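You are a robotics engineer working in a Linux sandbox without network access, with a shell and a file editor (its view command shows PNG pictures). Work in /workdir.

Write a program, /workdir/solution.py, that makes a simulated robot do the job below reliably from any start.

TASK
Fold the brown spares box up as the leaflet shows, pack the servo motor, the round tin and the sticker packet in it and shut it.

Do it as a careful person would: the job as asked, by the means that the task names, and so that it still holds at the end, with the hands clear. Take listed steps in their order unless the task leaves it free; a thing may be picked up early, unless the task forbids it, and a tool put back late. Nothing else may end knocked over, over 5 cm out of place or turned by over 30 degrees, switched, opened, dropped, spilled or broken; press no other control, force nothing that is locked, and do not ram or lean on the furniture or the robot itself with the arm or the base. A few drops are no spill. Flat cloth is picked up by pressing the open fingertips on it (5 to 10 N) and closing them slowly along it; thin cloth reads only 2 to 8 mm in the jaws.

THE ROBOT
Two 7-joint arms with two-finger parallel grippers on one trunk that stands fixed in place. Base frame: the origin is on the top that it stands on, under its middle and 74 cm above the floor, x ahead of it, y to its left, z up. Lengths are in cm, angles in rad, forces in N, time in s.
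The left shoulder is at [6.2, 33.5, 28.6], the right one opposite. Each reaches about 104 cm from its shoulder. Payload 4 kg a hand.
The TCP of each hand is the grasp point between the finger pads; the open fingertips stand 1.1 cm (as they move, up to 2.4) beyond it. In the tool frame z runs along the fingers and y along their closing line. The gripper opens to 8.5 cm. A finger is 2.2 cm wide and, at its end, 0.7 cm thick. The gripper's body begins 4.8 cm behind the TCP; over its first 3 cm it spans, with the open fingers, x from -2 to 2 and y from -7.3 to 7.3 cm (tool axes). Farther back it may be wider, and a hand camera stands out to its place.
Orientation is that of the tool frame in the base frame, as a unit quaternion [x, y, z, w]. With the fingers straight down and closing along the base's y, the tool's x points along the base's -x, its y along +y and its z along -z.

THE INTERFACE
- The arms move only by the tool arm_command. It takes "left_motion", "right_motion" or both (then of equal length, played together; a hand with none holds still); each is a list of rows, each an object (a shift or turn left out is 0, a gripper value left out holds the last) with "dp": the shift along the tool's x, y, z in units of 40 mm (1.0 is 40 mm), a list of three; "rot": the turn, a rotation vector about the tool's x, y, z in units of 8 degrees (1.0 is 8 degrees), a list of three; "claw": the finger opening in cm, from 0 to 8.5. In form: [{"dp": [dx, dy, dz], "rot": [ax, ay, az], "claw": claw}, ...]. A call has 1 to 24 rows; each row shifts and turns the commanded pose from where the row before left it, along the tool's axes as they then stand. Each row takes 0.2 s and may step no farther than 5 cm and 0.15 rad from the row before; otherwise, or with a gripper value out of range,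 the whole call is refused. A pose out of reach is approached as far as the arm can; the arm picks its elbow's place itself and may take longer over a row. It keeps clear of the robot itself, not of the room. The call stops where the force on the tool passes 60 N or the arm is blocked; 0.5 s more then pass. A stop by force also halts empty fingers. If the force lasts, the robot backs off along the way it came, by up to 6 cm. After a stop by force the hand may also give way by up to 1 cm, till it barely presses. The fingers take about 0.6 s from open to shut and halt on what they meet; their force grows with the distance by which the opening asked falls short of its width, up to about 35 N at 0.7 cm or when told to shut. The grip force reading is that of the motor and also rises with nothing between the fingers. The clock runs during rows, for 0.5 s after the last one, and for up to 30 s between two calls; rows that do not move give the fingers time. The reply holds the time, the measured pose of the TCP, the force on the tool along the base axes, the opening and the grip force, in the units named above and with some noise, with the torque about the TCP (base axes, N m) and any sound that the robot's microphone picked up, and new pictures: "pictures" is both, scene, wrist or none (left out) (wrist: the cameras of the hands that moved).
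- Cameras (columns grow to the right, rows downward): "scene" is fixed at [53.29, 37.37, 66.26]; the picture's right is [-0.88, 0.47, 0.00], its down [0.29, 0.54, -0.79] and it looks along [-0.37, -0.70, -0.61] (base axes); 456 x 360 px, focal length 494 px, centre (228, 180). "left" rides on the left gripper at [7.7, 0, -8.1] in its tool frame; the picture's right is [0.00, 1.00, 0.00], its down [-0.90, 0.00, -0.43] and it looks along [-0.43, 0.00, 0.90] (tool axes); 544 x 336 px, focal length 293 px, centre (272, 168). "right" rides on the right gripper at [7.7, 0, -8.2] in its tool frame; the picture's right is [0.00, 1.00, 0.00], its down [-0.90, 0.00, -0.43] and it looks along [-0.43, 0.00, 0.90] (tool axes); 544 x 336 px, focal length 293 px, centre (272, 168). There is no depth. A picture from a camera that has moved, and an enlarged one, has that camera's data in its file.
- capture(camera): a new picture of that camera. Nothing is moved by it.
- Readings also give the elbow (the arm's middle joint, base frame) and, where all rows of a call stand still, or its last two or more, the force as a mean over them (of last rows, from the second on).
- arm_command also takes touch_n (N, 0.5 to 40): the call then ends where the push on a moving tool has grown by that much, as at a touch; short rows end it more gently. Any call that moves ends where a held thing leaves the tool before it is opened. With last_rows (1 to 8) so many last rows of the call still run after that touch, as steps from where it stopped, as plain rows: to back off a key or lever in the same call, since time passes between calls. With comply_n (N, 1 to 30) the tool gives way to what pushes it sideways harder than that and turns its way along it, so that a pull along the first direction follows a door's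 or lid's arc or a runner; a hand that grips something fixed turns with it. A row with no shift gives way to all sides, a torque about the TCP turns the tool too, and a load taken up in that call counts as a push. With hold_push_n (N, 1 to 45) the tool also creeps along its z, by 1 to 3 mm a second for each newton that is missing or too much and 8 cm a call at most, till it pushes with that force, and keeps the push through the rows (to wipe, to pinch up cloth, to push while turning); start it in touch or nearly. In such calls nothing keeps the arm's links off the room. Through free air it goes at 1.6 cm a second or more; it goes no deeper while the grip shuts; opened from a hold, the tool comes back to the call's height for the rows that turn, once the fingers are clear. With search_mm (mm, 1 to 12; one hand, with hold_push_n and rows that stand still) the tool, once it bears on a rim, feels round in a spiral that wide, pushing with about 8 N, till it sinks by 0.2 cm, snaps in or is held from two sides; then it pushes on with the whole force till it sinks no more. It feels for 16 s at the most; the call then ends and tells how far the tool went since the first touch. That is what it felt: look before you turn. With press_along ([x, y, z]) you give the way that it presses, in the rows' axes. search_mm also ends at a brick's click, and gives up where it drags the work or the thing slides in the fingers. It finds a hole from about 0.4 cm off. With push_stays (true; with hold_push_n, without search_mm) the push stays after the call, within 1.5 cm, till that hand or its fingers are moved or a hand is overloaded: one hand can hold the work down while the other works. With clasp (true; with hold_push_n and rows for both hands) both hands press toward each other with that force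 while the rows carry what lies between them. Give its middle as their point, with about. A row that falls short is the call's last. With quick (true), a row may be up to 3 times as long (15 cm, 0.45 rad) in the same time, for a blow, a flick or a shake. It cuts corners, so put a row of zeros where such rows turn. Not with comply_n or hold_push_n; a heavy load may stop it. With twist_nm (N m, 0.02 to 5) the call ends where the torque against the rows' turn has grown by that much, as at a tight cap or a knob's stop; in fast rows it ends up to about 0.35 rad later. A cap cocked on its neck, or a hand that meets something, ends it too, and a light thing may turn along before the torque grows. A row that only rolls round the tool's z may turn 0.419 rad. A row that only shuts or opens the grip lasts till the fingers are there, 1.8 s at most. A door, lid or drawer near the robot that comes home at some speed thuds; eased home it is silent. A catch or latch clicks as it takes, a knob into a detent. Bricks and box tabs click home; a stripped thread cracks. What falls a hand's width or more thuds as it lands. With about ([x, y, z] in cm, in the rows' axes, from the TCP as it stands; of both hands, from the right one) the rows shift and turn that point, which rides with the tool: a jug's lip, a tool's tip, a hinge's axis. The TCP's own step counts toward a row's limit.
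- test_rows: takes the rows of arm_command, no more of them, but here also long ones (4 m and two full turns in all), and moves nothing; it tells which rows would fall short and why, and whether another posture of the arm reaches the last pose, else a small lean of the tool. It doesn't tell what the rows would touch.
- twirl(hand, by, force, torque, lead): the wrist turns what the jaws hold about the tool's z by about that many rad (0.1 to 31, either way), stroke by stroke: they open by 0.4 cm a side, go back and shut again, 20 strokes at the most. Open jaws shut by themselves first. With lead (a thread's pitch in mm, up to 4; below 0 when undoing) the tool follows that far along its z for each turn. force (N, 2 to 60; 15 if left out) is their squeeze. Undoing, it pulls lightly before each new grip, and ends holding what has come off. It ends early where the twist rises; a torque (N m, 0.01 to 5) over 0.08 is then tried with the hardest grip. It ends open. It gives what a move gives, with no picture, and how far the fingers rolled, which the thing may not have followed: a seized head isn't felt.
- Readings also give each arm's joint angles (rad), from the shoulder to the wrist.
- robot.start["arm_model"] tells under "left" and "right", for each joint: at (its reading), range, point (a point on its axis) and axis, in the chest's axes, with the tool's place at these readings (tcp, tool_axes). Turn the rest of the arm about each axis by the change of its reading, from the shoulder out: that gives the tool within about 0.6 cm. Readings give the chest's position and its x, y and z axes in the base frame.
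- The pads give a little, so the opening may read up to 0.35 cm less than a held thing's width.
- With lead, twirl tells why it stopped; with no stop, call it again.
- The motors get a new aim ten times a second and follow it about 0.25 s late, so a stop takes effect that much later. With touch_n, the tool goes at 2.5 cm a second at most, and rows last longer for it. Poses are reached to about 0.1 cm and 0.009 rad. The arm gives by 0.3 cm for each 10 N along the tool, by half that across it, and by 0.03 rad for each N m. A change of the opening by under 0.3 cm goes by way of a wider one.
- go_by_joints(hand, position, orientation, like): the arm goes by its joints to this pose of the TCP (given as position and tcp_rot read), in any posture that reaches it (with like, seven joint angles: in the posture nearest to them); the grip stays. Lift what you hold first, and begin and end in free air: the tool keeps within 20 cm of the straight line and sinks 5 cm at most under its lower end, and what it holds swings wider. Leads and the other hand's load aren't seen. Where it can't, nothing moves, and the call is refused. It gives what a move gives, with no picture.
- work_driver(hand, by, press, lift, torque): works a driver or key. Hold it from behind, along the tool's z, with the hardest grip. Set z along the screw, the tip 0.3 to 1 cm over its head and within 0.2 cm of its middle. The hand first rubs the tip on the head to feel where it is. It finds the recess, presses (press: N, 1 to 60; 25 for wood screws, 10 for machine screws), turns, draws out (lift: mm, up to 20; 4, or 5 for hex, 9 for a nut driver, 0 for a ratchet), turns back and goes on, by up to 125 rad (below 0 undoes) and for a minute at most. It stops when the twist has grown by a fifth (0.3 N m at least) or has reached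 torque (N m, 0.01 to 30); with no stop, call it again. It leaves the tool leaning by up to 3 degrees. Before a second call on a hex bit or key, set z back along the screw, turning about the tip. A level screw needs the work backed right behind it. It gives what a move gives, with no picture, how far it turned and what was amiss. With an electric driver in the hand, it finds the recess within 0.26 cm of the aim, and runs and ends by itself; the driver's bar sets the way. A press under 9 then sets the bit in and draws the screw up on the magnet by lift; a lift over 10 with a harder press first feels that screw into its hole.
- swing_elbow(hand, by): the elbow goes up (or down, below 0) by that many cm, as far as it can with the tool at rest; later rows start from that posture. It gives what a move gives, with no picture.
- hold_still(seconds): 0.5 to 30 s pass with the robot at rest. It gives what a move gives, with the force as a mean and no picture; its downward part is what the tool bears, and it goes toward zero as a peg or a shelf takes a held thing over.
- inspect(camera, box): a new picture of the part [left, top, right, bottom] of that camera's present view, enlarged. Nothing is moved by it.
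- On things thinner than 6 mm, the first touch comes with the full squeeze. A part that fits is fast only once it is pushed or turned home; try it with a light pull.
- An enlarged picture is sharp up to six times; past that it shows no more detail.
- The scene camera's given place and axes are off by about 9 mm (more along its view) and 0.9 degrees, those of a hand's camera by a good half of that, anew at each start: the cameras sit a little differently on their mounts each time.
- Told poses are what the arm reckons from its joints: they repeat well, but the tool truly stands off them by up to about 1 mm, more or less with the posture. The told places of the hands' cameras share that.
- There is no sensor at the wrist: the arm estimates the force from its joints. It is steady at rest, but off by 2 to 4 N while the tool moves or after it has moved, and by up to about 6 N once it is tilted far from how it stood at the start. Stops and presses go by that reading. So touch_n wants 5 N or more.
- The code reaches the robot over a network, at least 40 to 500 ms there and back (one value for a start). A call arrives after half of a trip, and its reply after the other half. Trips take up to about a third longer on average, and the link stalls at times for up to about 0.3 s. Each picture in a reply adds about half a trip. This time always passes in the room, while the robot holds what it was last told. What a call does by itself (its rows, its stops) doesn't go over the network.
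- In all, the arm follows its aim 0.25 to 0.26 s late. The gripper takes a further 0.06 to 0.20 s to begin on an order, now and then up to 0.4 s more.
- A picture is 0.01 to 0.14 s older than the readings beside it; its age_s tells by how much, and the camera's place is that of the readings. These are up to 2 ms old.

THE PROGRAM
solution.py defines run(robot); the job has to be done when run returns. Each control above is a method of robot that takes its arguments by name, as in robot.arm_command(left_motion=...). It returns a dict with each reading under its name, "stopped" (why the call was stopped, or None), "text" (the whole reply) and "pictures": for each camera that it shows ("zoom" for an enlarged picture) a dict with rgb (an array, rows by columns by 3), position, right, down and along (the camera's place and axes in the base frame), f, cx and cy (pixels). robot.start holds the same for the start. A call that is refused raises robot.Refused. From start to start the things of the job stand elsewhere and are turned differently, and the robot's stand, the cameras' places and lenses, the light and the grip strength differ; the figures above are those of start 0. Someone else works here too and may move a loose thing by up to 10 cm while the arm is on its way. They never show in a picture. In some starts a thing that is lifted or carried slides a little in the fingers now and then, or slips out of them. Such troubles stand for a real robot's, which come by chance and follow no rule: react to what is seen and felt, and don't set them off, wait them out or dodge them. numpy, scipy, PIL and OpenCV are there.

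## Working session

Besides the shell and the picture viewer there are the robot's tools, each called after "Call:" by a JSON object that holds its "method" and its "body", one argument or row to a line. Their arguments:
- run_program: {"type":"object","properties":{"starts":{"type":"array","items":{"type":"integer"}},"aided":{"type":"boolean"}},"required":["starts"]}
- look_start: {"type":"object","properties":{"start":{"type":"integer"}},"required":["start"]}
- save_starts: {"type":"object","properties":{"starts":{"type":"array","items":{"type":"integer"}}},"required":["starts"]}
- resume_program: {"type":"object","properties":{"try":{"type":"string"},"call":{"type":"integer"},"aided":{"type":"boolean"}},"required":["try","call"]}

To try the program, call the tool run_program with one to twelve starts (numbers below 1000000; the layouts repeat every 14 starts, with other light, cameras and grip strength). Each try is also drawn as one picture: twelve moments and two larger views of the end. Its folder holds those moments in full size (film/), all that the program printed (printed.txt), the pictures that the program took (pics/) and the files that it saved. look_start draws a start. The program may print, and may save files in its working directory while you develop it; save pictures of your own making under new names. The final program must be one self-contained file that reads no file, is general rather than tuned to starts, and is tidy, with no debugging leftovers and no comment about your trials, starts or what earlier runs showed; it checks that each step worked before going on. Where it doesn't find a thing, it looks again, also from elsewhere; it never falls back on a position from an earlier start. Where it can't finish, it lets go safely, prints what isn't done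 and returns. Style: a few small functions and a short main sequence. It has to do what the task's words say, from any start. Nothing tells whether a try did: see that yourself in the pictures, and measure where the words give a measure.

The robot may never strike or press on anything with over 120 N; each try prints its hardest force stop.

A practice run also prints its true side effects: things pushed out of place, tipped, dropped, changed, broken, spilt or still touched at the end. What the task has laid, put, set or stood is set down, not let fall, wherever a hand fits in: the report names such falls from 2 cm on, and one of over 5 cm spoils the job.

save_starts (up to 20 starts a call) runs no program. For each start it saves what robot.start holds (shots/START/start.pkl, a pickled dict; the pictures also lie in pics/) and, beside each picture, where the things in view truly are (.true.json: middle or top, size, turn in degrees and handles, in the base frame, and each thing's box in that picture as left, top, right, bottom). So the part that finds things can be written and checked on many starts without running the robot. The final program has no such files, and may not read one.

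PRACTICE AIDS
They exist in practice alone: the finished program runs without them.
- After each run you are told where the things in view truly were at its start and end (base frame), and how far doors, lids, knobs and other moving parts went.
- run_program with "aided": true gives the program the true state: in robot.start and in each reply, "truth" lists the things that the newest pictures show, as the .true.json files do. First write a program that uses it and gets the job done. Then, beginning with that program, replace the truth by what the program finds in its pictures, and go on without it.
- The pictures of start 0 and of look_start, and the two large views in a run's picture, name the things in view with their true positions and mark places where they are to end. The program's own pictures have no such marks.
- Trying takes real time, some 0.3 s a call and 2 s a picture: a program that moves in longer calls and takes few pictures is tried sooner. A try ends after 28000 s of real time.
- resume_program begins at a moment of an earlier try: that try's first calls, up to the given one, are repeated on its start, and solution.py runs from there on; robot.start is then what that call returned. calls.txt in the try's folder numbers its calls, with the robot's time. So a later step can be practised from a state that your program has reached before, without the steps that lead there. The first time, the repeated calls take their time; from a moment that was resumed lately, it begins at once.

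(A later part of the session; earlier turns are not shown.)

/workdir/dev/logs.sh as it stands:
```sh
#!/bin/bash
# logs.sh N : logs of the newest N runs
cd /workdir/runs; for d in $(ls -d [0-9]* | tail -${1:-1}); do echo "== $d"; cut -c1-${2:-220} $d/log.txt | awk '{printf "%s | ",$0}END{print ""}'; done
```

Call:
{"method": "run_program", "body": {
  "starts": [0,5],
  "aided": true
}}

```text
start 0: the program ran to its end; ended at 777 s after 260 calls; force stops 0; side effects: none; picture: runs/034_start0/film.png
truly, at the start (base frame, cm): brown spares box middle [29.2, -21.8, 0.1], turned 103.0 degrees; servo motor middle [27.0, -43.4, 1.0], turned 102.0 degrees; brown spares box inside top [29.0, -21.9, 0.2], turned 103.0 degrees; round tin middle [38.1, -45.8, 1.0], turned -90.0 degrees; sticker packet middle [18.7, -44.9, 0.9], turned 147.0 degrees; brown spares box right front ear middle [36.7, -9.1, 0.1], turned to -0.0 degrees (shut 90.0, open 0.0); brown spares box inner wall middle [44.6, -18.3, 0.1], turned to -0.0 degrees (shut 90.0, open 0.0); brown spares box wall top middle [41.8, -18.9, 0.1], turned to -0.0 degrees (shut 90.0, open 0.0); brown spares box left front ear middle [41.4, -30.0, 0.1], turned to -0.0 degrees (shut 90.0, open 0.0); brown spares box front wall middle [39.0, -19.6, 0.1], turned to -0.0 degrees (shut 90.0, open 0.0); brown spares box left side middle [31.5, -32.3, 0.1], turned to -0.0 degrees (shut 90.0, open 0.0); brown spares box right side middle [26.8, -11.3, 0.1], turned to -0.0 degrees (shut 90.0, open 0.0); brown spares box left back ear middle [21.7, -34.5, 0.1], turned to 0.0 degrees (shut 90.0, open 0.0)
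truly, at the end (base frame, cm): brown spares box middle [32.7, -15.0, 0.2], turned 75.0 degrees; servo motor middle [27.0, -43.4, 1.0], turned 102.0 degrees; brown spares box inside top [32.6, -15.0, 0.3], turned 75.0 degrees; round tin middle [38.1, -45.8, 1.0], turned -90.0 degrees; sticker packet middle [18.7, -44.9, 0.9], turned 147.0 degrees; brown spares box right back ear middle [26.5, -7.5, 3.2], turned to 76.6 degrees (shut 90.0, open 0.0); brown spares box right side middle [34.8, -6.8, 2.8], turned to 83.2 degrees (shut 90.0, open 0.0); brown spares box left side middle [30.5, -23.4, 2.8], turned to 77.4 degrees (shut 90.0, open 0.0); brown spares box left front ear middle [38.1, -22.4, 3.3], turned to 93.0 degrees (shut 90.0, open 0.0); brown spares box left back ear middle [24.3, -18.9, 3.4], turned to 91.5 degrees (shut 90.0, open 0.0); brown spares box right front ear middle [41.0, -11.5, 3.1], turned to 91.9 degrees (shut 90.0, open 0.0); brown spares box inner wall middle [43.0, -17.7, 4.8], turned to -4.1 degrees (shut 90.0, open 0.0); brown spares box right lid wing middle [15.6, -0.3, 0.2], turned to 1.3 degrees (shut 90.0, open 0.0); brown spares box back wall middle [22.9, -12.4, 0.2], turned to -1.9 degrees (shut 90.0, open 0.0); brown spares box wall top middle [44.5, -18.1, 2.3], turned to 102.9 degrees (shut 90.0, open 0.0); brown spares box front wall middle [42.3, -17.5, 1.1], turned to 23.0 degrees (shut 90.0, open 0.0)
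truly, parts that move: brown spares box right front ear turns from 90 (shut) to 0 (open) degrees: -0 at the start, -2.5 to 160.6 on the way, 91.9 at the end; brown spares box inner wall turns from 90 (shut) to 0 (open) degrees: -0 at the start, -66.7 to 116.9 on the way, -4.1 at the end; brown spares box wall top turns from 90 (shut) to 0 (open) degrees: -0 at the start, -0 to 169.7 on the way, 102.9 at the end; brown spares box left front ear turns from 90 (shut) to 0 (open) degrees: -0 at the start, -3.5 to 157.7 on the way, 93 at the end; brown spares box front wall turns from 90 (shut) to 0 (open) degrees: -0 at the start, -0.1 to 90.5 on the way, 23 at the end; brown spares box left side turns from 90 (shut) to 0 (open) degrees: -0 at the start, -0 to 139.3 on the way, 77.4 at the end; brown spares box right side turns from 90 (shut) to 0 (open) degrees: -0 at the start, -0 to 138.6 on the way, 83.2 at the end; brown spares box left back ear turns from 90 (shut) to 0 (open) degrees: 0 at the start, -3.5 to 158.2 on the way, 91.5 at the end

start 5: the program ran to its end; ended at 786 s after 260 calls; force stops 0; side effects: none; picture: runs/034_start5/film.png
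truly, at the start (base frame, cm): brown spares box middle [26.9, -21.1, 0.1], turned 82.0 degrees; servo motor middle [38.7, -40.2, 1.0], turned 166.0 degrees; brown spares box inside top [26.7, -21.1, 0.2], turned 82.0 degrees; round tin middle [30.8, -41.7, 1.0], turned 123.0 degrees; sticker packet middle [21.2, -39.7, 0.9], turned 115.0 degrees; brown spares box right front ear middle [38.4, -11.8, 0.1], turned to -0.0 degrees (shut 90.0, open 0.0); brown spares box right side middle [28.3, -10.4, 0.1], turned to -0.0 degrees (shut 90.0, open 0.0); brown spares box front wall middle [36.9, -22.4, 0.1], turned to -0.0 degrees (shut 90.0, open 0.0); brown spares box wall top middle [39.8, -22.8, 0.1], turned to -0.0 degrees (shut 90.0, open 0.0); brown spares box right back ear middle [18.3, -9.1, 0.1], turned to 0.0 degrees (shut 90.0, open 0.0); brown spares box inner wall middle [42.6, -23.2, 0.1], turned to -0.0 degrees (shut 90.0, open 0.0); brown spares box left front ear middle [35.5, -33.1, 0.1], turned to -0.0 degrees (shut 90.0, open 0.0); brown spares box back wall middle [16.8, -19.7, 0.1], turned to -0.0 degrees (shut 90.0, open 0.0); brown spares box left side middle [25.4, -31.7, 0.1], turned to -0.0 degrees (shut 90.0, open 0.0); brown spares box right lid wing middle [8.1, -8.6, 0.1], turned to 0.0 degrees (shut 90.0, open 0.0)
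truly, at the end (base frame, cm): brown spares box middle [36.0, -15.1, 0.1], turned 64.0 degrees; servo motor middle [38.7, -40.2, 1.0], turned 166.0 degrees; brown spares box inside top [35.9, -15.0, 0.2], turned 64.0 degrees; round tin middle [30.8, -41.7, 1.0], turned 123.0 degrees; sticker packet middle [21.2, -39.7, 0.9], turned 115.0 degrees; brown spares box right back ear middle [32.0, -6.9, 3.1], turned to 91.7 degrees (shut 90.0, open 0.0); brown spares box left side middle [32.2, -22.8, 2.7], turned to 78.3 degrees (shut 90.0, open 0.0); brown spares box right side middle [39.6, -7.4, 2.7], turned to 82.2 degrees (shut 90.0, open 0.0); brown spares box left front ear middle [39.8, -23.3, 3.3], turned to 93.0 degrees (shut 90.0, open 0.0); brown spares box right lid wing middle [22.0, 2.5, 0.1], turned to 0.1 degrees (shut 90.0, open 0.0); brown spares box left back ear middle [27.1, -17.3, 3.2], turned to 93.1 degrees (shut 90.0, open 0.0); brown spares box back wall middle [26.8, -10.7, 0.1], turned to -0.0 degrees (shut 90.0, open 0.0); brown spares box inner wall middle [45.7, -19.7, 4.2], turned to 8.3 degrees (shut 90.0, open 0.0); brown spares box lid middle [18.1, -6.5, 0.1], turned to 0.0 degrees (shut 90.0, open 0.0); brown spares box right front ear middle [44.7, -13.1, 3.1], turned to 94.7 degrees (shut 90.0, open 0.0); brown spares box wall top middle [47.2, -20.4, 1.9], turned to 100.6 degrees (shut 90.0, open 0.0)
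truly, parts that move: brown spares box right front ear turns from 90 (shut) to 0 (open) degrees: -0 at the start, -1.7 to 160.5 on the way, 94.7 at the end; brown spares box right side turns from 90 (shut) to 0 (open) degrees: -0 at the start, -0 to 138.2 on the way, 82.2 at the end; brown spares box front wall turns from 90 (shut) to 0 (open) degrees: -0 at the start, -0.1 to 90.4 on the way, 17.1 at the end; brown spares box wall top turns from 90 (shut) to 0 (open) degrees: -0 at the start, -0 to 167.2 on the way, 100.6 at the end; brown spares box right back ear turns from 90 (shut) to 0 (open) degrees: 0 at the start, -1.7 to 157.7 on the way, 91.7 at the end; brown spares box inner wall turns from 90 (shut) to 0 (open) degrees: -0 at the start, -53.4 to 128.9 on the way, 8.3 at the end; brown spares box left front ear turns from 90 (shut) to 0 (open) degrees: -0 at the start, -2.4 to 158.5 on the way, 93 at the end; brown spares box back wall turns from 90 (shut) to 0 (open) degrees: -0 at the start, -5.2 to 0.1 on the way, -0 at the end
```

```bash
cd /workdir; dev/logs.sh 2
```

```text
== 034_start0
[8] look [ 29.2 -21.8  12.9]  | [14] lost | [19] look [ 35.1 -16.7   3.8]  | [25] lost | [30] look [ 35.  -16.5   1.1]  | [62] look [ 35.  -16.6   1. ] S+=82  | [82] look [ 35.  -16.6   1. ] S-=83  | [99] look [ 35.1 -16.6   1. ] S+=78 BE+=94  | [116] look [ 35.2 -16.7   1. ] S-=79 BE-=93  | [133] look [ 35.2 -16.7   1. ] FE+=95  | [150] look [ 35.2 -16.9   1. ] FE-=93  | [184] lost | [192] look [ 33.6 -15.4 -11. ] S+=83 S-=84 FE+=88 FE-=88 FW=51 WT=47 IW=61  |   [200] F right [-3. -8. 40.] [ 40.6 -20.1   5.7] | [226] look [ 30.8 -15.2 -10.2] S-=82 FE+=81 FE-=75 BE+=76 FW=24 WT=102 IW=-16 BW=-2 tilt 8 | [260] look [ 32.7 -15.  -14.9] S-=77 FE+=92 FE-=93 IW=-4  | Not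 done: the front wall would not fold | 
== 034_start5
[8] look [ 26.9 -21.1  -7.9]  | [14] lost | [19] look [ 34.3 -17.6  -3.2]  | [25] lost | [30] look [ 34.8 -16.9  -0.9]  | [62] look [ 34.8 -17.   -0.9] S+=82  | [82] look [ 34.9 -17.   -0.9] S-=82  | [99] look [ 34.9 -17.   -0.7] S+=78 BE+=93  | [116] look [ 35.  -17.   -0.9] S-=77 BE-=94  | [133] look [ 35.  -17.1  -0.9] FE+=95  | [150] look [ 35.  -17.1  -1. ] FE-=93  | [172] lost | [192] look [ 33.8 -14.2 -28. ] S+=89 S-=89 FE+=90 FE-=90 FW=90 WT=74 IW=105  | [226] look [ 34.4 -15.2 -24. ] S+=80 S-=82 FE+=94 FE-=93 FW=18 WT=101 IW=8  | [260] look [ 36.  -15.1 -25.8] S+=82 S-=78  | Not done: the front wall would not fold | 
```

```bash
cd /workdir; ls; ls src dev; wc -l src/*; cat src/a_base.py src/b_arm.py
```

```text
__pycache__
dev
log.txt
pics
runs
shots
solution.py
src
start0
dev:
dry.py
e1.py
e10.py
e11.py
e2.py
e3.py
e4.py
e5.py
e6.py
e7.py
e8.py
e9.py
kin.py
last.sh
lib.py
lib0.py
logs.sh
mk.sh
mont.py
ortho.py
st.py

src:
a_base.py
b_arm.py
c_see.py
d_fold.py
e_pack.py
f_main.py
z_aid.py
z_dev.py
z_x.py
  108 src/a_base.py
  139 src/b_arm.py
   46 src/c_see.py
  268 src/d_fold.py
   50 src/e_pack.py
   86 src/f_main.py
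   20 src/z_aid.py
   72 src/z_dev.py
   17 src/z_x.py
  806 total
"""Folds the brown spares box, packs the servo motor, the tin and the sticker packet in it and shuts it.

Lengths are in cm, angles in degrees. The box frame has its origin under the middle of the box's floor,
u toward the front wall, v along that wall and z up. A name's + or - tells its side in v.
"""
from typing import NamedTuple

import cv2
import numpy as np
from scipy.ndimage import gaussian_filter1d, map_coordinates
from scipy.optimize import least_squares
from scipy.spatial.transform import Rotation

U, V, UP = np.eye(3)
FRONT, SIDE, WALL, LID, FLAP = 7.46, 8.09, 5.31, 14.21, 4.65
UPPER_ARM, FOREARM, HAND = 42.08, 31.44, 30.95


class Trouble(Exception):
    """A step cannot be done."""


# ---------------------------------------------------------------- geometry

def vec(*parts):
    return np.array(parts, float)


def cs(angle):
    return np.cos(np.radians(angle)), np.sin(np.radians(angle))


def level(azimuth):
    return vec(*cs(azimuth), 0)


def slope(angle):
    """The direction in the u-z plane that rises by this angle."""
    c, s = cs(angle)
    return vec(c, 0, s)


def azimuth_of(d):
    return np.degrees(np.arctan2(d[1], d[0]))


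def turn(axis, angle):
    return Rotation.from_rotvec(np.radians(angle) * axis).as_matrix()


def hand_axes(camera, lean=0, toward=None):
    """Fingers down with the camera at this azimuth, then the wrist leant toward it, or toward another."""
    toward = camera if toward is None else toward
    return turn(level(toward + 90), lean) @ turn(UP, camera) @ np.diag([1.0, -1, -1])


def axes_from(x, z):
    return np.column_stack([x, np.cross(z, x), z])


class Way(NamedTuple):
    """A waypoint: the TCP's place, the tool's axes and the opening."""
    p: np.ndarray
    R: np.ndarray
    claw: float

    def moved(self, shift):
        return self._replace(p=self.p + shift)

    def back(self, distance):
        return self.moved(-distance * self.R[:, 2])

    def above(self, height):
        return self.moved(UP * max(0, height - self.p[2]))

    def opened(self, claw):
        return self._replace(claw=claw)


def tip_way(p, R, claw=0, at=(0, 0, 0)):
    """The waypoint that puts a point of the tool, measured from between the fingertips, on p."""
    reach = 5.7 * np.sqrt(1 - (claw / 11.4 - 0.11) ** 2) - 3.305
    return Way(np.asarray(p, float) - R @ (np.asarray(at) + reach * UP), R, claw)


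class Frame:
    """Where the box lies on the table."""

    def __init__(self, x, y, azimuth):
        self.pose = vec(x, y, azimuth)
        self.origin, self.azimuth, self.R = vec(x, y, 0), azimuth, turn(UP, azimuth)

    def point(self, p):
        return self.origin + self.shift(p)

    def shift(self, d):
        return np.asarray(d, float) @ self.R.T

    def local(self, p):
        return (p - self.origin) @ self.R

    def way(self, p, R, claw=0, at=(0, 0, 0)):
        return tip_way(self.point(p), self.R @ R, claw, at)

    def tcp_way(self, p, R, claw=0):
        return Way(self.point(p), self.R @ R, claw)


# ---------------------------------------------------------------- arms

class Arm:
    """One arm with its hand and camera; aim is the pose last commanded."""

    def __init__(self, robot, name, side):
        self.robot, self.name, self.side = robot, name, side
        self.shoulder = vec(6, 33 * side, 28.58)
        self.mount = np.zeros(6)
        self.clicks = 0
        self.call("hold_still", seconds=0.5)
        self.aim = self.pose

    def call(self, control, **arguments):
        reply = getattr(self.robot, control)(**arguments)
        self.note(reply)
        return reply

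    def note(self, reply):
        axes = Rotation.from_quat(reply[self.name + "_tcp_rot"]).as_matrix()
        self.pose = Way(vec(*reply[self.name + "_position"]), axes, reply[self.name + "_opening"])
        self.clicks += reply["text"].count("click")

    def settle(self):
        self.aim = self.pose.opened(self.aim.claw)

    def posture(self, way):
        """The joint angles for a waypoint with the elbow up."""
        d = way.p - HAND * way.R[:, 2] - self.shoulder
        span = np.clip(np.linalg.norm(d), 12, UPPER_ARM + FOREARM - 0.1)
        heading = np.arctan2(d[1], d[0])
        elbow = np.arccos((span ** 2 - UPPER_ARM ** 2 - FOREARM ** 2) / (2 * UPPER_ARM * FOREARM))
        pitch = np.arctan2(np.hypot(d[0], d[1]), d[2])
        pitch -= np.arccos((UPPER_ARM ** 2 + span ** 2 - FOREARM ** 2) / (2 * UPPER_ARM * span))
        forearm = Rotation.from_euler("ZY", [heading, pitch + elbow])
        roll, bend, spin = (forearm.inv() * Rotation.from_matrix(way.R * vec(-1, -1, 1))).as_euler("ZYZ")
        return vec(-self.side * heading, pitch, 0, elbow, self.side * roll, bend, self.side * spin)

    def jump(self, way):
        """Goes by the joints through free air, which also sets the elbow up again."""
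        reply = self.call("go_by_joints", hand=self.name, position=way.p.tolist(),
                          orientation=Rotation.from_matrix(way.R).as_quat().tolist(), like=self.posture(way).tolist())
        self.settle()
        if reply["stopped"]:
            raise Trouble(f"the {self.name} arm was {reply['stopped']}")

    def run(self, ways, **options):
        """Sends one row for each waypoint. Returns why the call stopped, or None."""
        reply = self.call("arm_command", **{self.name + "_motion": rows_through(self.aim, ways)}, **options)
        self.aim = ways[-1]
        if "out of reach" in reply["text"]:
            self.settle()
            raise Trouble(f"a pose is out of the {self.name} arm's reach")
        return reply["stopped"]

    def go(self, *path, step=2.0, swing=0.12, holding=False, **options):
        """Moves through the waypoints. Returns False if a thing being held was lost on the way."""
        ways = subdivide(self.aim, path, step, swing)
        while ways:
            stopped = self.run(ways[:24], **options)
            if not stopped:
                ways = ways[24:]
                continue
            self.settle()
            if "held thing left" not in stopped:
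                raise Trouble(f"the {self.name} arm was {stopped}")
            if holding:
                return False
            row = int(stopped.split("row ")[1].split()[0])
            ways = subdivide(self.aim, ways[row - 1:], 4.5, 0.145)
        return True

    def grip(self, claw):
        self.go(*[self.aim.opened(claw)] * 4)
        return self.pose.claw

    def touch(self, direction, depth, force=6):
        """Feels along a direction. Returns whether it met something."""
        start = self.aim
        ways = subdivide(start, [start.moved(direction * depth)], max(0.25, depth / 23), 0.1)
        stopped = self.run(ways, touch_n=force)
        if stopped:
            self.aim = start.moved(direction * ((self.pose.p - start.p) @ direction))
        return bool(stopped)

    def press(self, force, stay=True, rows=5, along=-UP):
        self.go(*[self.aim] * rows, hold_push_n=force, push_stays=stay, press_along=(along @ self.aim.R).tolist())
        self.settle()

    def rise(self, height=16):
        self.go(self.aim.above(height), step=3)

    def travel(self, way, height):
        """Up to this height, across and down on the waypoint."""
        self.go(self.aim.above(height), way.above(height), way, step=3)

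    def enter(self, way, height=18):
        """From free air to over the waypoint and down on it."""
        self.jump(way.above(height))
        self.go(way.above(height), way, step=3)

    def wait(self, seconds):
        self.call("hold_still", seconds=seconds)

    def view(self):
        return View(self.robot.capture(camera=self.name)["pictures"][self.name], self.mount)


def subdivide(start, path, step, swing, least=1):
    """Waypoints along the path that lie no more than step cm and swing rad apart."""
    ways = []
    for end in path:
        shift, spin = end.p - start.p, Rotation.from_matrix(start.R.T @ end.R).as_rotvec()
        count = max(least, int(np.ceil(max(np.linalg.norm(shift) / step, np.linalg.norm(spin) / swing))))
        for share in np.arange(1, count + 1) / count:
            ways.append(Way(start.p + share * shift, start.R @ Rotation.from_rotvec(share * spin).as_matrix(), end.claw))
        start = end
    return ways


def rows_through(start, ways):
    return [{"dp": ((b.p - a.p) @ a.R / 4).tolist(),
             "rot": (Rotation.from_matrix(a.R.T @ b.R).as_rotvec(degrees=True) / 8).tolist(),
             "claw": float(np.clip(b.claw, 0, 8.5))} for a, b in zip([start] + ways, ways)]


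def go_together(arms, ends):
    """Moves both hands in step, each to its waypoint."""
    count = max(len(subdivide(arm.aim, [end], 2, 0.1)) for arm, end in zip(arms, ends))
    motions = {arm.name + "_motion": rows_through(arm.aim, subdivide(arm.aim, [end], 2, 0.1, count))
               for arm, end in zip(arms, ends)}
    reply = arms[0].robot.arm_command(**motions)
    for arm, end in zip(arms, ends):
        arm.note(reply)
        arm.aim = arm.pose.opened(end.claw) if reply["stopped"] else end
    if reply["stopped"]:
        raise Trouble(f"the arms were {reply['stopped']}")
```

```bash
cd /workdir; cat src/c_see.py src/d_fold.py
```

```text
# ---------------------------------------------------------------- the card's shape

def mirrored(*half):
    return list(half) + [(r, -w) for r, w in reversed(half)]


EAR = [(0, 0.2), (5.9, 0.2), (5.9, 5.0), (0, 5.3)]
WING = [(0, 0.5), (1.9, 1.3), (3.4, 2.6), (4.3, 4.1), (4.63, 5.5), (4.63, 12.0), (0, 13.7)]
# name: (parent, crease's place in the parent, direction in the parent, outline as (from the crease, along it))
PANELS = {"front wall": ("floor", (FRONT, 0), (1, 0), mirrored((0, 8.2), (WALL, 8.2))),
          "wall top": ("front wall", (WALL, 0), (1, 0), mirrored((0, 8.0), (0.49, 8.0))),
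          "inner wall": ("wall top", (0.49, 0), (1, 0), mirrored((0, 7.85), (5.15, 7.6))),
          "back wall": ("floor", (-FRONT, 0), (-1, 0), mirrored((0, 8.2), (WALL, 8.2))),
          "lid": ("back wall", (WALL, 0), (1, 0), mirrored((0, 7.72), (LID, 7.72))),
          "flap": ("lid", (LID, 0), (1, 0), mirrored((0, 7.4), (FLAP, 6.2)))}
for mark, sign in (("+", 1), ("-", -1)):
    PANELS["side" + mark] = ("floor", (0, sign * SIDE), (0, sign), mirrored((0, 7.21), (WALL, 7.21)))
    PANELS["front ear" + mark] = ("side" + mark, (0, 7.21), (0, 1), EAR)
    PANELS["back ear" + mark] = ("side" + mark, (0, -7.21), (0, -1), EAR)
    PANELS["wing" + mark] = ("lid", (0, sign * 7.72), (0, sign), WING)


def panels(box, fold):
    """The outlines of the card's panels in the base frame, with each crease at its angle in fold."""
    frames = {"floor": (0.1 * UP, U, V, UP)}
    outlines = [vec(*[(u, v, 0.1) for u, v in mirrored((-FRONT, SIDE), (FRONT, SIDE))])]
    for name, (parent, (r, w), (ahead, aside), outline) in PANELS.items():
        origin, out, along, inside = frames[parent]
        origin = origin + r * out + w * along
        out, along = ahead * out + aside * along, along if ahead else out
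        c, s = cs(fold[name])
        out, inside = c * out + s * inside, c * inside - s * out
        frames[name] = origin, out, along, inside
        outlines.append(origin + np.array(outline) @ np.array([out, along]))
    return [box.point(outline) for outline in outlines]


# ---------------------------------------------------------------- seeing

class View:
    """A picture with its camera's place, corrected by the mount's error (shift and turn in the camera's axes)."""

    def __init__(self, picture, mount):
        self.picture, self.mount = picture, mount


# ---------------------------------------------------------------- folding the tray

def hold_down(arm, box, u, v, camera, lean, toward=None):
    """Presses the card on the table with the shut fingers till the hand is moved again."""
    R = hand_axes(camera, lean, toward)
    lowest = -np.sign(R[2].round(2)) * vec(1.1, 0.7, 0)
    arm.enter(box.way((u, v, 1.3), R, 0, lowest))
    if not arm.touch(-UP, 2):
        raise Trouble("no table under the hand that holds the card down")
    arm.press(16)


def drag_blank(arm, box, goal):
    """Slides the flat card toward the goal under the open fingertips."""
    at = (-10, 8.2, 1)
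    arm.enter(box.way(at, hand_axes(0), 7.5))
    arm.touch(-UP, 2)
    arm.press(9, stay=False, rows=3)
    end = Way(arm.aim.p + 1.08 * (goal.point(at) - box.point(at)),
              turn(UP, 1.05 * (goal.azimuth - box.azimuth)) @ arm.aim.R, 7.5)
    arm.go(end, step=1.5, swing=0.05, hold_push_n=9)
    arm.settle()
    arm.rise()


def peel_side(arm, box):
    """Feels for the side's edge on the table and lifts it by friction along its arc."""
    out = arm.side * V
    arm.enter(box.way(out * (SIDE + WALL + 0.9) + UP, hand_axes(90 * arm.side), 0, (-1.1, 0, 0)))
    arm.touch(-UP, 2, 5)
    if not arm.touch(box.shift(-out), 2):
        return arm.rise()
    arc = []
    for angle in np.linspace(0, 62, 9):
        (c, s), bite = cs(angle), np.interp(angle, (0, 60), (0.55, 0.3))
        arc.append(arm.pose.opened(0).moved(box.shift(out * ((WALL - bite) * c - WALL) + UP * (WALL - bite / 2) * s)))
    arm.go(*arc, step=0.8)


def fold_side(arm, holder, box, angle_now):
    """Folds the side on this arm's hand well past upright, so that it springs back to upright."""
    def at(v, z, lean):
        return box.way((0, arm.side * (SIDE + v), z), hand_axes(90 * arm.side, lean), 0, (-1.1, 0, 0))

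    hold_down(holder, box, 0, 4 * holder.side, 90 * holder.side, 20)
    if angle_now < 22:
        peel_side(arm, box)
    else:
        arm.enter(at(6.5, 6, 10))
    over = [at(4.3 * c + 0.1 * s, 0.1 + 4.3 * s - 0.1 * c, 8) for c, s in map(cs, (105, 120, 130, 140))]
    arm.go(at(5.8, 4.7, 10), at(5.8, 1.7, 32), step=1.5)
    arm.go(at(3, 1.9, 32), at(1.5, 2.9, 25), at(0.1, 3.8, 15), *over, step=0.8)
    arm.wait(20)
    arm.go(over[1], at(0.1, 3.8, 15), at(3, 4.5, 10), at(3, 14, 10), step=1.5)
    holder.rise()


def sweep_ear(arm, box, end, side, camera, lean=0):
    """Sweeps an ear (end: 1 front, -1 back) round its upright crease with one finger of the open hand."""
    across, along = vec(-0.766, -0.643), vec(0.643, -0.766)
    path = []
    for angle, radius, claw in ((-19, 5.3, 8.5), (0, 5.3, 7), (16, 5.3, 5.5), (33, 5.3, 4), (50, 5.3, 4), (70, 3.9, 4),
                                (90, 4.4, 4), (108, 4.6, 4), (125, 4.6, 4), (140, 4.6, 4), (150, 4.6, 4), (160, 4.6, 4)):
        c, s = cs(angle)
        p = vec(7.21, 8.2) + radius * vec(c, -s) + 0.1 * vec(s, c) + (1.1 if angle > 50 else -1.1) * along
        p += across * (claw / 2 + (0.7 if angle > 140 else 0))
        R = hand_axes(camera, lean * np.interp(angle, (33, 50, 70), (1, 0.65, 0)))
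        path.append(box.way((end * p[0], side * p[1], 0.7), R, claw))
    arm.enter(path[0], 15)
    arm.go(*path[1:], step=1.2)
    arm.wait(6)
    arm.go(*path[-2:4:-1])
    arm.rise()


def fold_back_ear(arm, holder, box):
    hold_down(holder, box, 7, 1.5 * holder.side, 0, 32)
    sweep_ear(arm, box, -1, arm.side, -90 - 40 * arm.side, 0 if arm.side > 0 else 16)
    holder.rise()


def fold_front_ear(left, right, box, side):
    hold_down(left, box, -10.5, 0, 180, 20, 160)
    sweep_ear(right, box, 1, side, -50 * side)
    left.rise()


def crease_front(arm, box):
    """Takes the inner wall from the side, where it overhangs the table, and creases it and the front wall."""
    def fork(wall, curl, aside, tilt, claw, depth=2.6, gap=0.3):
        out, (c, s) = slope(wall + curl), cs(aside)
        R = turn(out, -tilt) @ axes_from(-out * s - V * c, V * s - out * c)
        under = -np.sign(R[:, 1] @ slope(wall + curl + 90))
        edge = vec(FRONT, -7.7, 0.1) + WALL * slope(wall) + 0.49 * slope(wall + curl / 2) + (3.4 if aside > 65 else 4) * out
        return box.way(edge, R, claw, (0, under * (claw / 2 - gap), -depth))

    arm.enter(fork(0, 0, 85, 36, 4.5, -2, 1.5))
    arm.go(fork(0, 0, 85, 36, 4.5, 2.3, 1), fork(10, 4, 85, 30, 3.5, 2.3, 0.1), fork(22, 8, 72, 26, 3, 2.3, 0.1),
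           fork(32, 12, 60, 15, 2, 2.3, 0.1), fork(32, 25, 48, 0, 0.7, gap=0.35),
           *[fork(wall, curl, 45, 0, 0.6) for wall, curl in ((28, 45), (26, 65), (25, 82), (25, 100))], step=1, swing=0.1)
    arm.wait(3)
    arm.go(*[fork(wall, curl, 45, 0, 0.6) for wall, curl in ((40, 75), (60, 55), (78, 42))],
           fork(60, 45, 45, 0, 2.5, gap=1.2), fork(45, 45, 45, 0, 3.5, gap=1.7), fork(45, 45, 45, 0, 3.5, -4, 1.7),
           step=1, swing=0.1)
    arm.rise(18)


def tuck_front(arm, box):
    """Rolls the inner wall over the front ears with the rear finger and shuts the hand round both walls."""
    def jaw(u, z, claw=6.5):
        return box.way((u + claw / 2, -2, z), hand_axes(-90, 25), claw)

    arm.enter(jaw(15, 7.6))
    arm.go(jaw(12.5, 8), jaw(10, 8.7), jaw(8.4, 8.7), jaw(7, 8.4), jaw(5.6, 7.9), jaw(4.6, 7.2), jaw(3.9, 6.5),
           jaw(3.6, 5.6), jaw(3.5, 4.6), jaw(3.8, 3.5), jaw(3.9, 3.4, 5), jaw(4, 3.3, 3.6), jaw(4.6, 2.6, 3),
           jaw(5.6, 2.1, 2), jaw(6.3, 2.1, 1.3), jaw(7.2, 2.1, 0), step=0.7)
    arm.grip(0)


def seat_front(left, right, box):
    """Presses the wall's top down, while the right hand eases its pinch, till the tabs click home."""
    left.rise()
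    left.enter(box.way((7.15, 4.5, 7.2), hand_axes(90, 22), 0, (1.1, 0, 0)))
    left.clicks = right.clicks = 0
    left.touch(-UP, 3, 5)
    for force in (28, 34):
        left.press(force, along=box.shift((-0.15, 0, -0.99)))
        for claw in (0.9, 0.6, 1.2, 0.6, 0.9):
            if not left.clicks + right.clicks:
                right.grip(claw)
        if left.clicks + right.clicks:
            break
    left.rise()
    right.grip(3)
    right.rise()


def fold_front(left, right, box, creased):
    hold_down(left, box, -4.5, 0.5, 180, 14, 150)
    if not creased:
        crease_front(right, box)
    tuck_front(right, box)
    seat_front(left, right, box)


# ---------------------------------------------------------------- folding the lid

def lid_point(wall, lid, r, v=0, inward=0):
    """The point r along the lid, with the back wall and the lid folded by these angles."""
    return (vec(-FRONT, v, 0.1) + WALL * slope(180 - wall) + r * slope(180 - wall - lid)
            + inward * slope(90 - wall - lid))


def lid_grip(arm, box, claw, lift=0, forward=0):
    """The waypoint for pinching the upright lid from above, across the flap's crease."""
    return box.way((forward - FRONT, 4 * arm.side, 18.2 + lift), hand_axes(90 * arm.side, 27)).opened(claw)


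def pinch(arm, what):
    if not 0.08 < arm.grip(0) < 0.5:
        raise Trouble(f"the {arm.name} hand did not get hold of {what}")


def raise_back_wall(left, right, box):
    """Tips the tray on its front edge, takes the lid with the right hand and lowers the tray in front of it."""
    def lift(tilt):
        return 2 * FRONT * cs(tilt)[1]

    def tipped(tilt, claw=0):
        R = turn(V, tilt)
        p = vec(-FRONT, 0, lift(tilt) + 0.02 * min(tilt, 10)) + R @ vec(FRONT + 2, 8.1, 4.3)
        return box.tcp_way(p, R @ hand_axes(180, 18), claw)

    right.jump(box.tcp_way((-5, -20, 36), hand_axes(-90, 27)))
    left.enter(tipped(0, 3.5))
    pinch(left, "the side")
    left.go(*map(tipped, (10, 20, 35, 50, 68)), step=1.5, swing=0.1)
    right.go(lid_grip(right, box, 8.5, 11.7, -7.3).back(9))
    right.go(lid_grip(right, box, 8.5, 11.7, -7.3), lid_grip(right, box, 6, 13, -4), lid_grip(right, box, 3, 13.9, -1),
             lid_grip(right, box, 1.5, 14), step=1.5)
    pinch(right, "the lid")
    for tilt in (60, 50, 40, 32, 25):
        go_together((left, right), (tipped(tilt), lid_grip(right, box, 0, lift(tilt) + 0.35)))
    left.grip(3.5)
    left.go(left.aim.back(6), left.aim.moved(box.shift((6, 8, 14))))
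    right.go(lid_grip(right, box, 0), step=1)


def fold_wing(arm, box):
    """Sweeps the wing on this arm's side far inward, while the other hand holds the lid upright."""
    path = []
    for angle, radius in ((-35, 4.2), (0, 3.7), (25, 3.7), (50, 3.7), (75, 3.8), (90, 3.9), (105, 2.8), (120, 3.6),
                          (138, 3.7), (163, 3.7)):
        c, s = cs(angle)
        u, v = radius * s - 0.1 * c + (1.1 if angle > 90 else -1.1), radius * c + 0.1 * s + 0.45
        path.append(box.way((u - FRONT, arm.side * (7.72 + v), 14), hand_axes(0, 45, 75 * arm.side)))
    arm.jump(path[0].moved(box.shift((14, 9 * arm.side, 10))))
    arm.go(path[0].moved(box.shift((0, 7 * arm.side, 3))), path[0], step=3)
    arm.go(*path[1:], step=1)
    arm.wait(8)
    arm.go(path[-1].moved(box.shift((4, 0, 0))), path[-1].moved(box.shift((10, 8 * arm.side, 8))))


def hand_lid_over(giver, taker, box):
    grip = lid_grip(taker, box, 3)
    taker.jump(grip.back(11).moved(box.shift(4 * taker.side * V)))
    taker.go(grip.back(11), grip)
    pinch(taker, "the lid")
    giver.grip(2.5)
    giver.go(giver.aim.back(10), giver.aim.back(10).moved(box.shift((8, 6 * giver.side, 0))))


def fold_flap(left, right, box):
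    """With the flap in the left hand, lays the lid back and bends the flap forward."""
    def flap(wall, angle, claw=0):
        out, (c, s) = slope(180 - wall - angle), cs(np.interp(angle, (0, 60), (22, 27)))
        return box.way(lid_point(wall, 0, LID, 2) + 1.5 * out, axes_from(V * c - out * s, -out * c - V * s)).opened(claw)

    hold_down(right, box, 2, -1, 0, 20, -40)
    left.grip(1.2)
    left.go(lid_grip(left, box, 1.2), flap(90, 0, 1.2), step=1)
    pinch(left, "the flap")
    left.go(*[flap(*angles) for angles in ((80, 15), (70, 32), (62, 50), (54, 66), (44, 82), (37, 95), (32, 105))],
            step=1.5, swing=0.1)
    left.wait(4)
    left.go(flap(32, 85), flap(32, 65), step=1.5)
    left.grip(3)
    left.go(left.aim.back(8), left.aim.back(8).moved(box.shift((0, 3, 5))), step=1.5)
    right.rise()


def corner_way(box, p, pitch=0, claw=8.5, aside=0):
    """The left hand astride the lid and its flap, with the rear pad's lower corner on p."""
    R = turn(V, pitch) @ hand_axes(90, 20 + 15 * aside)
    return box.way(p + (2.3 + 3 * aside) * V, R, claw, (1.1, -np.sign(R[0, 1]) * claw / 2, 0))


def shut_lid(left, right, box, wall_now):
    """Swings the lid over against the right hand, then tucks the flap in against that hand set behind the box."""
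    def on_lid(rise, short=3.4):
        return lid_point(90, 90 - rise, LID - short, 0, -0.1)

    def tuck(rise, flap):
        span = lid_point(90, 90 - rise, LID) + 3 * slope(rise - flap) + 0.1 * slope(rise - flap + 90) - on_lid(rise)
        return corner_way(box, on_lid(rise), np.degrees(np.arctan2(-span[2], span[0])), np.linalg.norm(span))

    front_stop = box.way((7.7, 0, 2.5), hand_axes(0, 45), 7.5, (-1.1, 0, 0))
    right.enter(front_stop.moved(box.shift(2 * U)), 14)
    right.go(front_stop, step=1)
    left.enter(corner_way(box, lid_point(wall_now, 0, 14.3) - vec(2, 0, 2.2), aside=1), 24)
    left.go(*[corner_way(box, lid_point(wall, 0, 14.3) - vec(0.1, 0, 2.1), aside=np.interp(wall, (66, 90), (1, 0.2)))
              for wall in np.linspace(wall_now, 90, 7)], step=1)
    left.go(*[corner_way(box, on_lid(*place)) for place in ((82, 2.4), (72, 2.7), (60, 3.1), (50, 3.4))], step=1)
    right.go(front_stop.moved(box.shift((4, -4, 0))), front_stop.moved(box.shift((4, -20, 10))))
    left.go(corner_way(box, on_lid(40), 5), corner_way(box, on_lid(32), 8), step=1)
    back_stop = box.way((-7.7, -1.5, 3.2), hand_axes(180), 7.5, (-1.1, 0, 0))
    right.jump(back_stop.moved(box.shift((0, -13, 14))))
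    right.go(*[back_stop.moved(box.shift(d)) for d in ((-2, -6, 7), (-2, 0, 0), (0, 0, 0))])
    left.go(corner_way(box, on_lid(25), 8, 7), *[tuck(*angles) for angles in (
        (25, 70), (25, 85), (25, 97), (25, 108), (21, 108), (17, 106), (13, 100))], step=0.7, swing=0.06)
    left.grip(5.2)
    left.go(*[corner_way(box, on_lid(rise), pitch, 5.2) for rise, pitch in ((13, 10), (13, 0), (6, -4), (0, -6))],
            step=0.7, swing=0.06)
    left.wait(3)
    left.rise()
    right.go(back_stop.moved(box.shift((-2, 0, 0))), back_stop.moved(box.shift((-1, -6, 12))))
```

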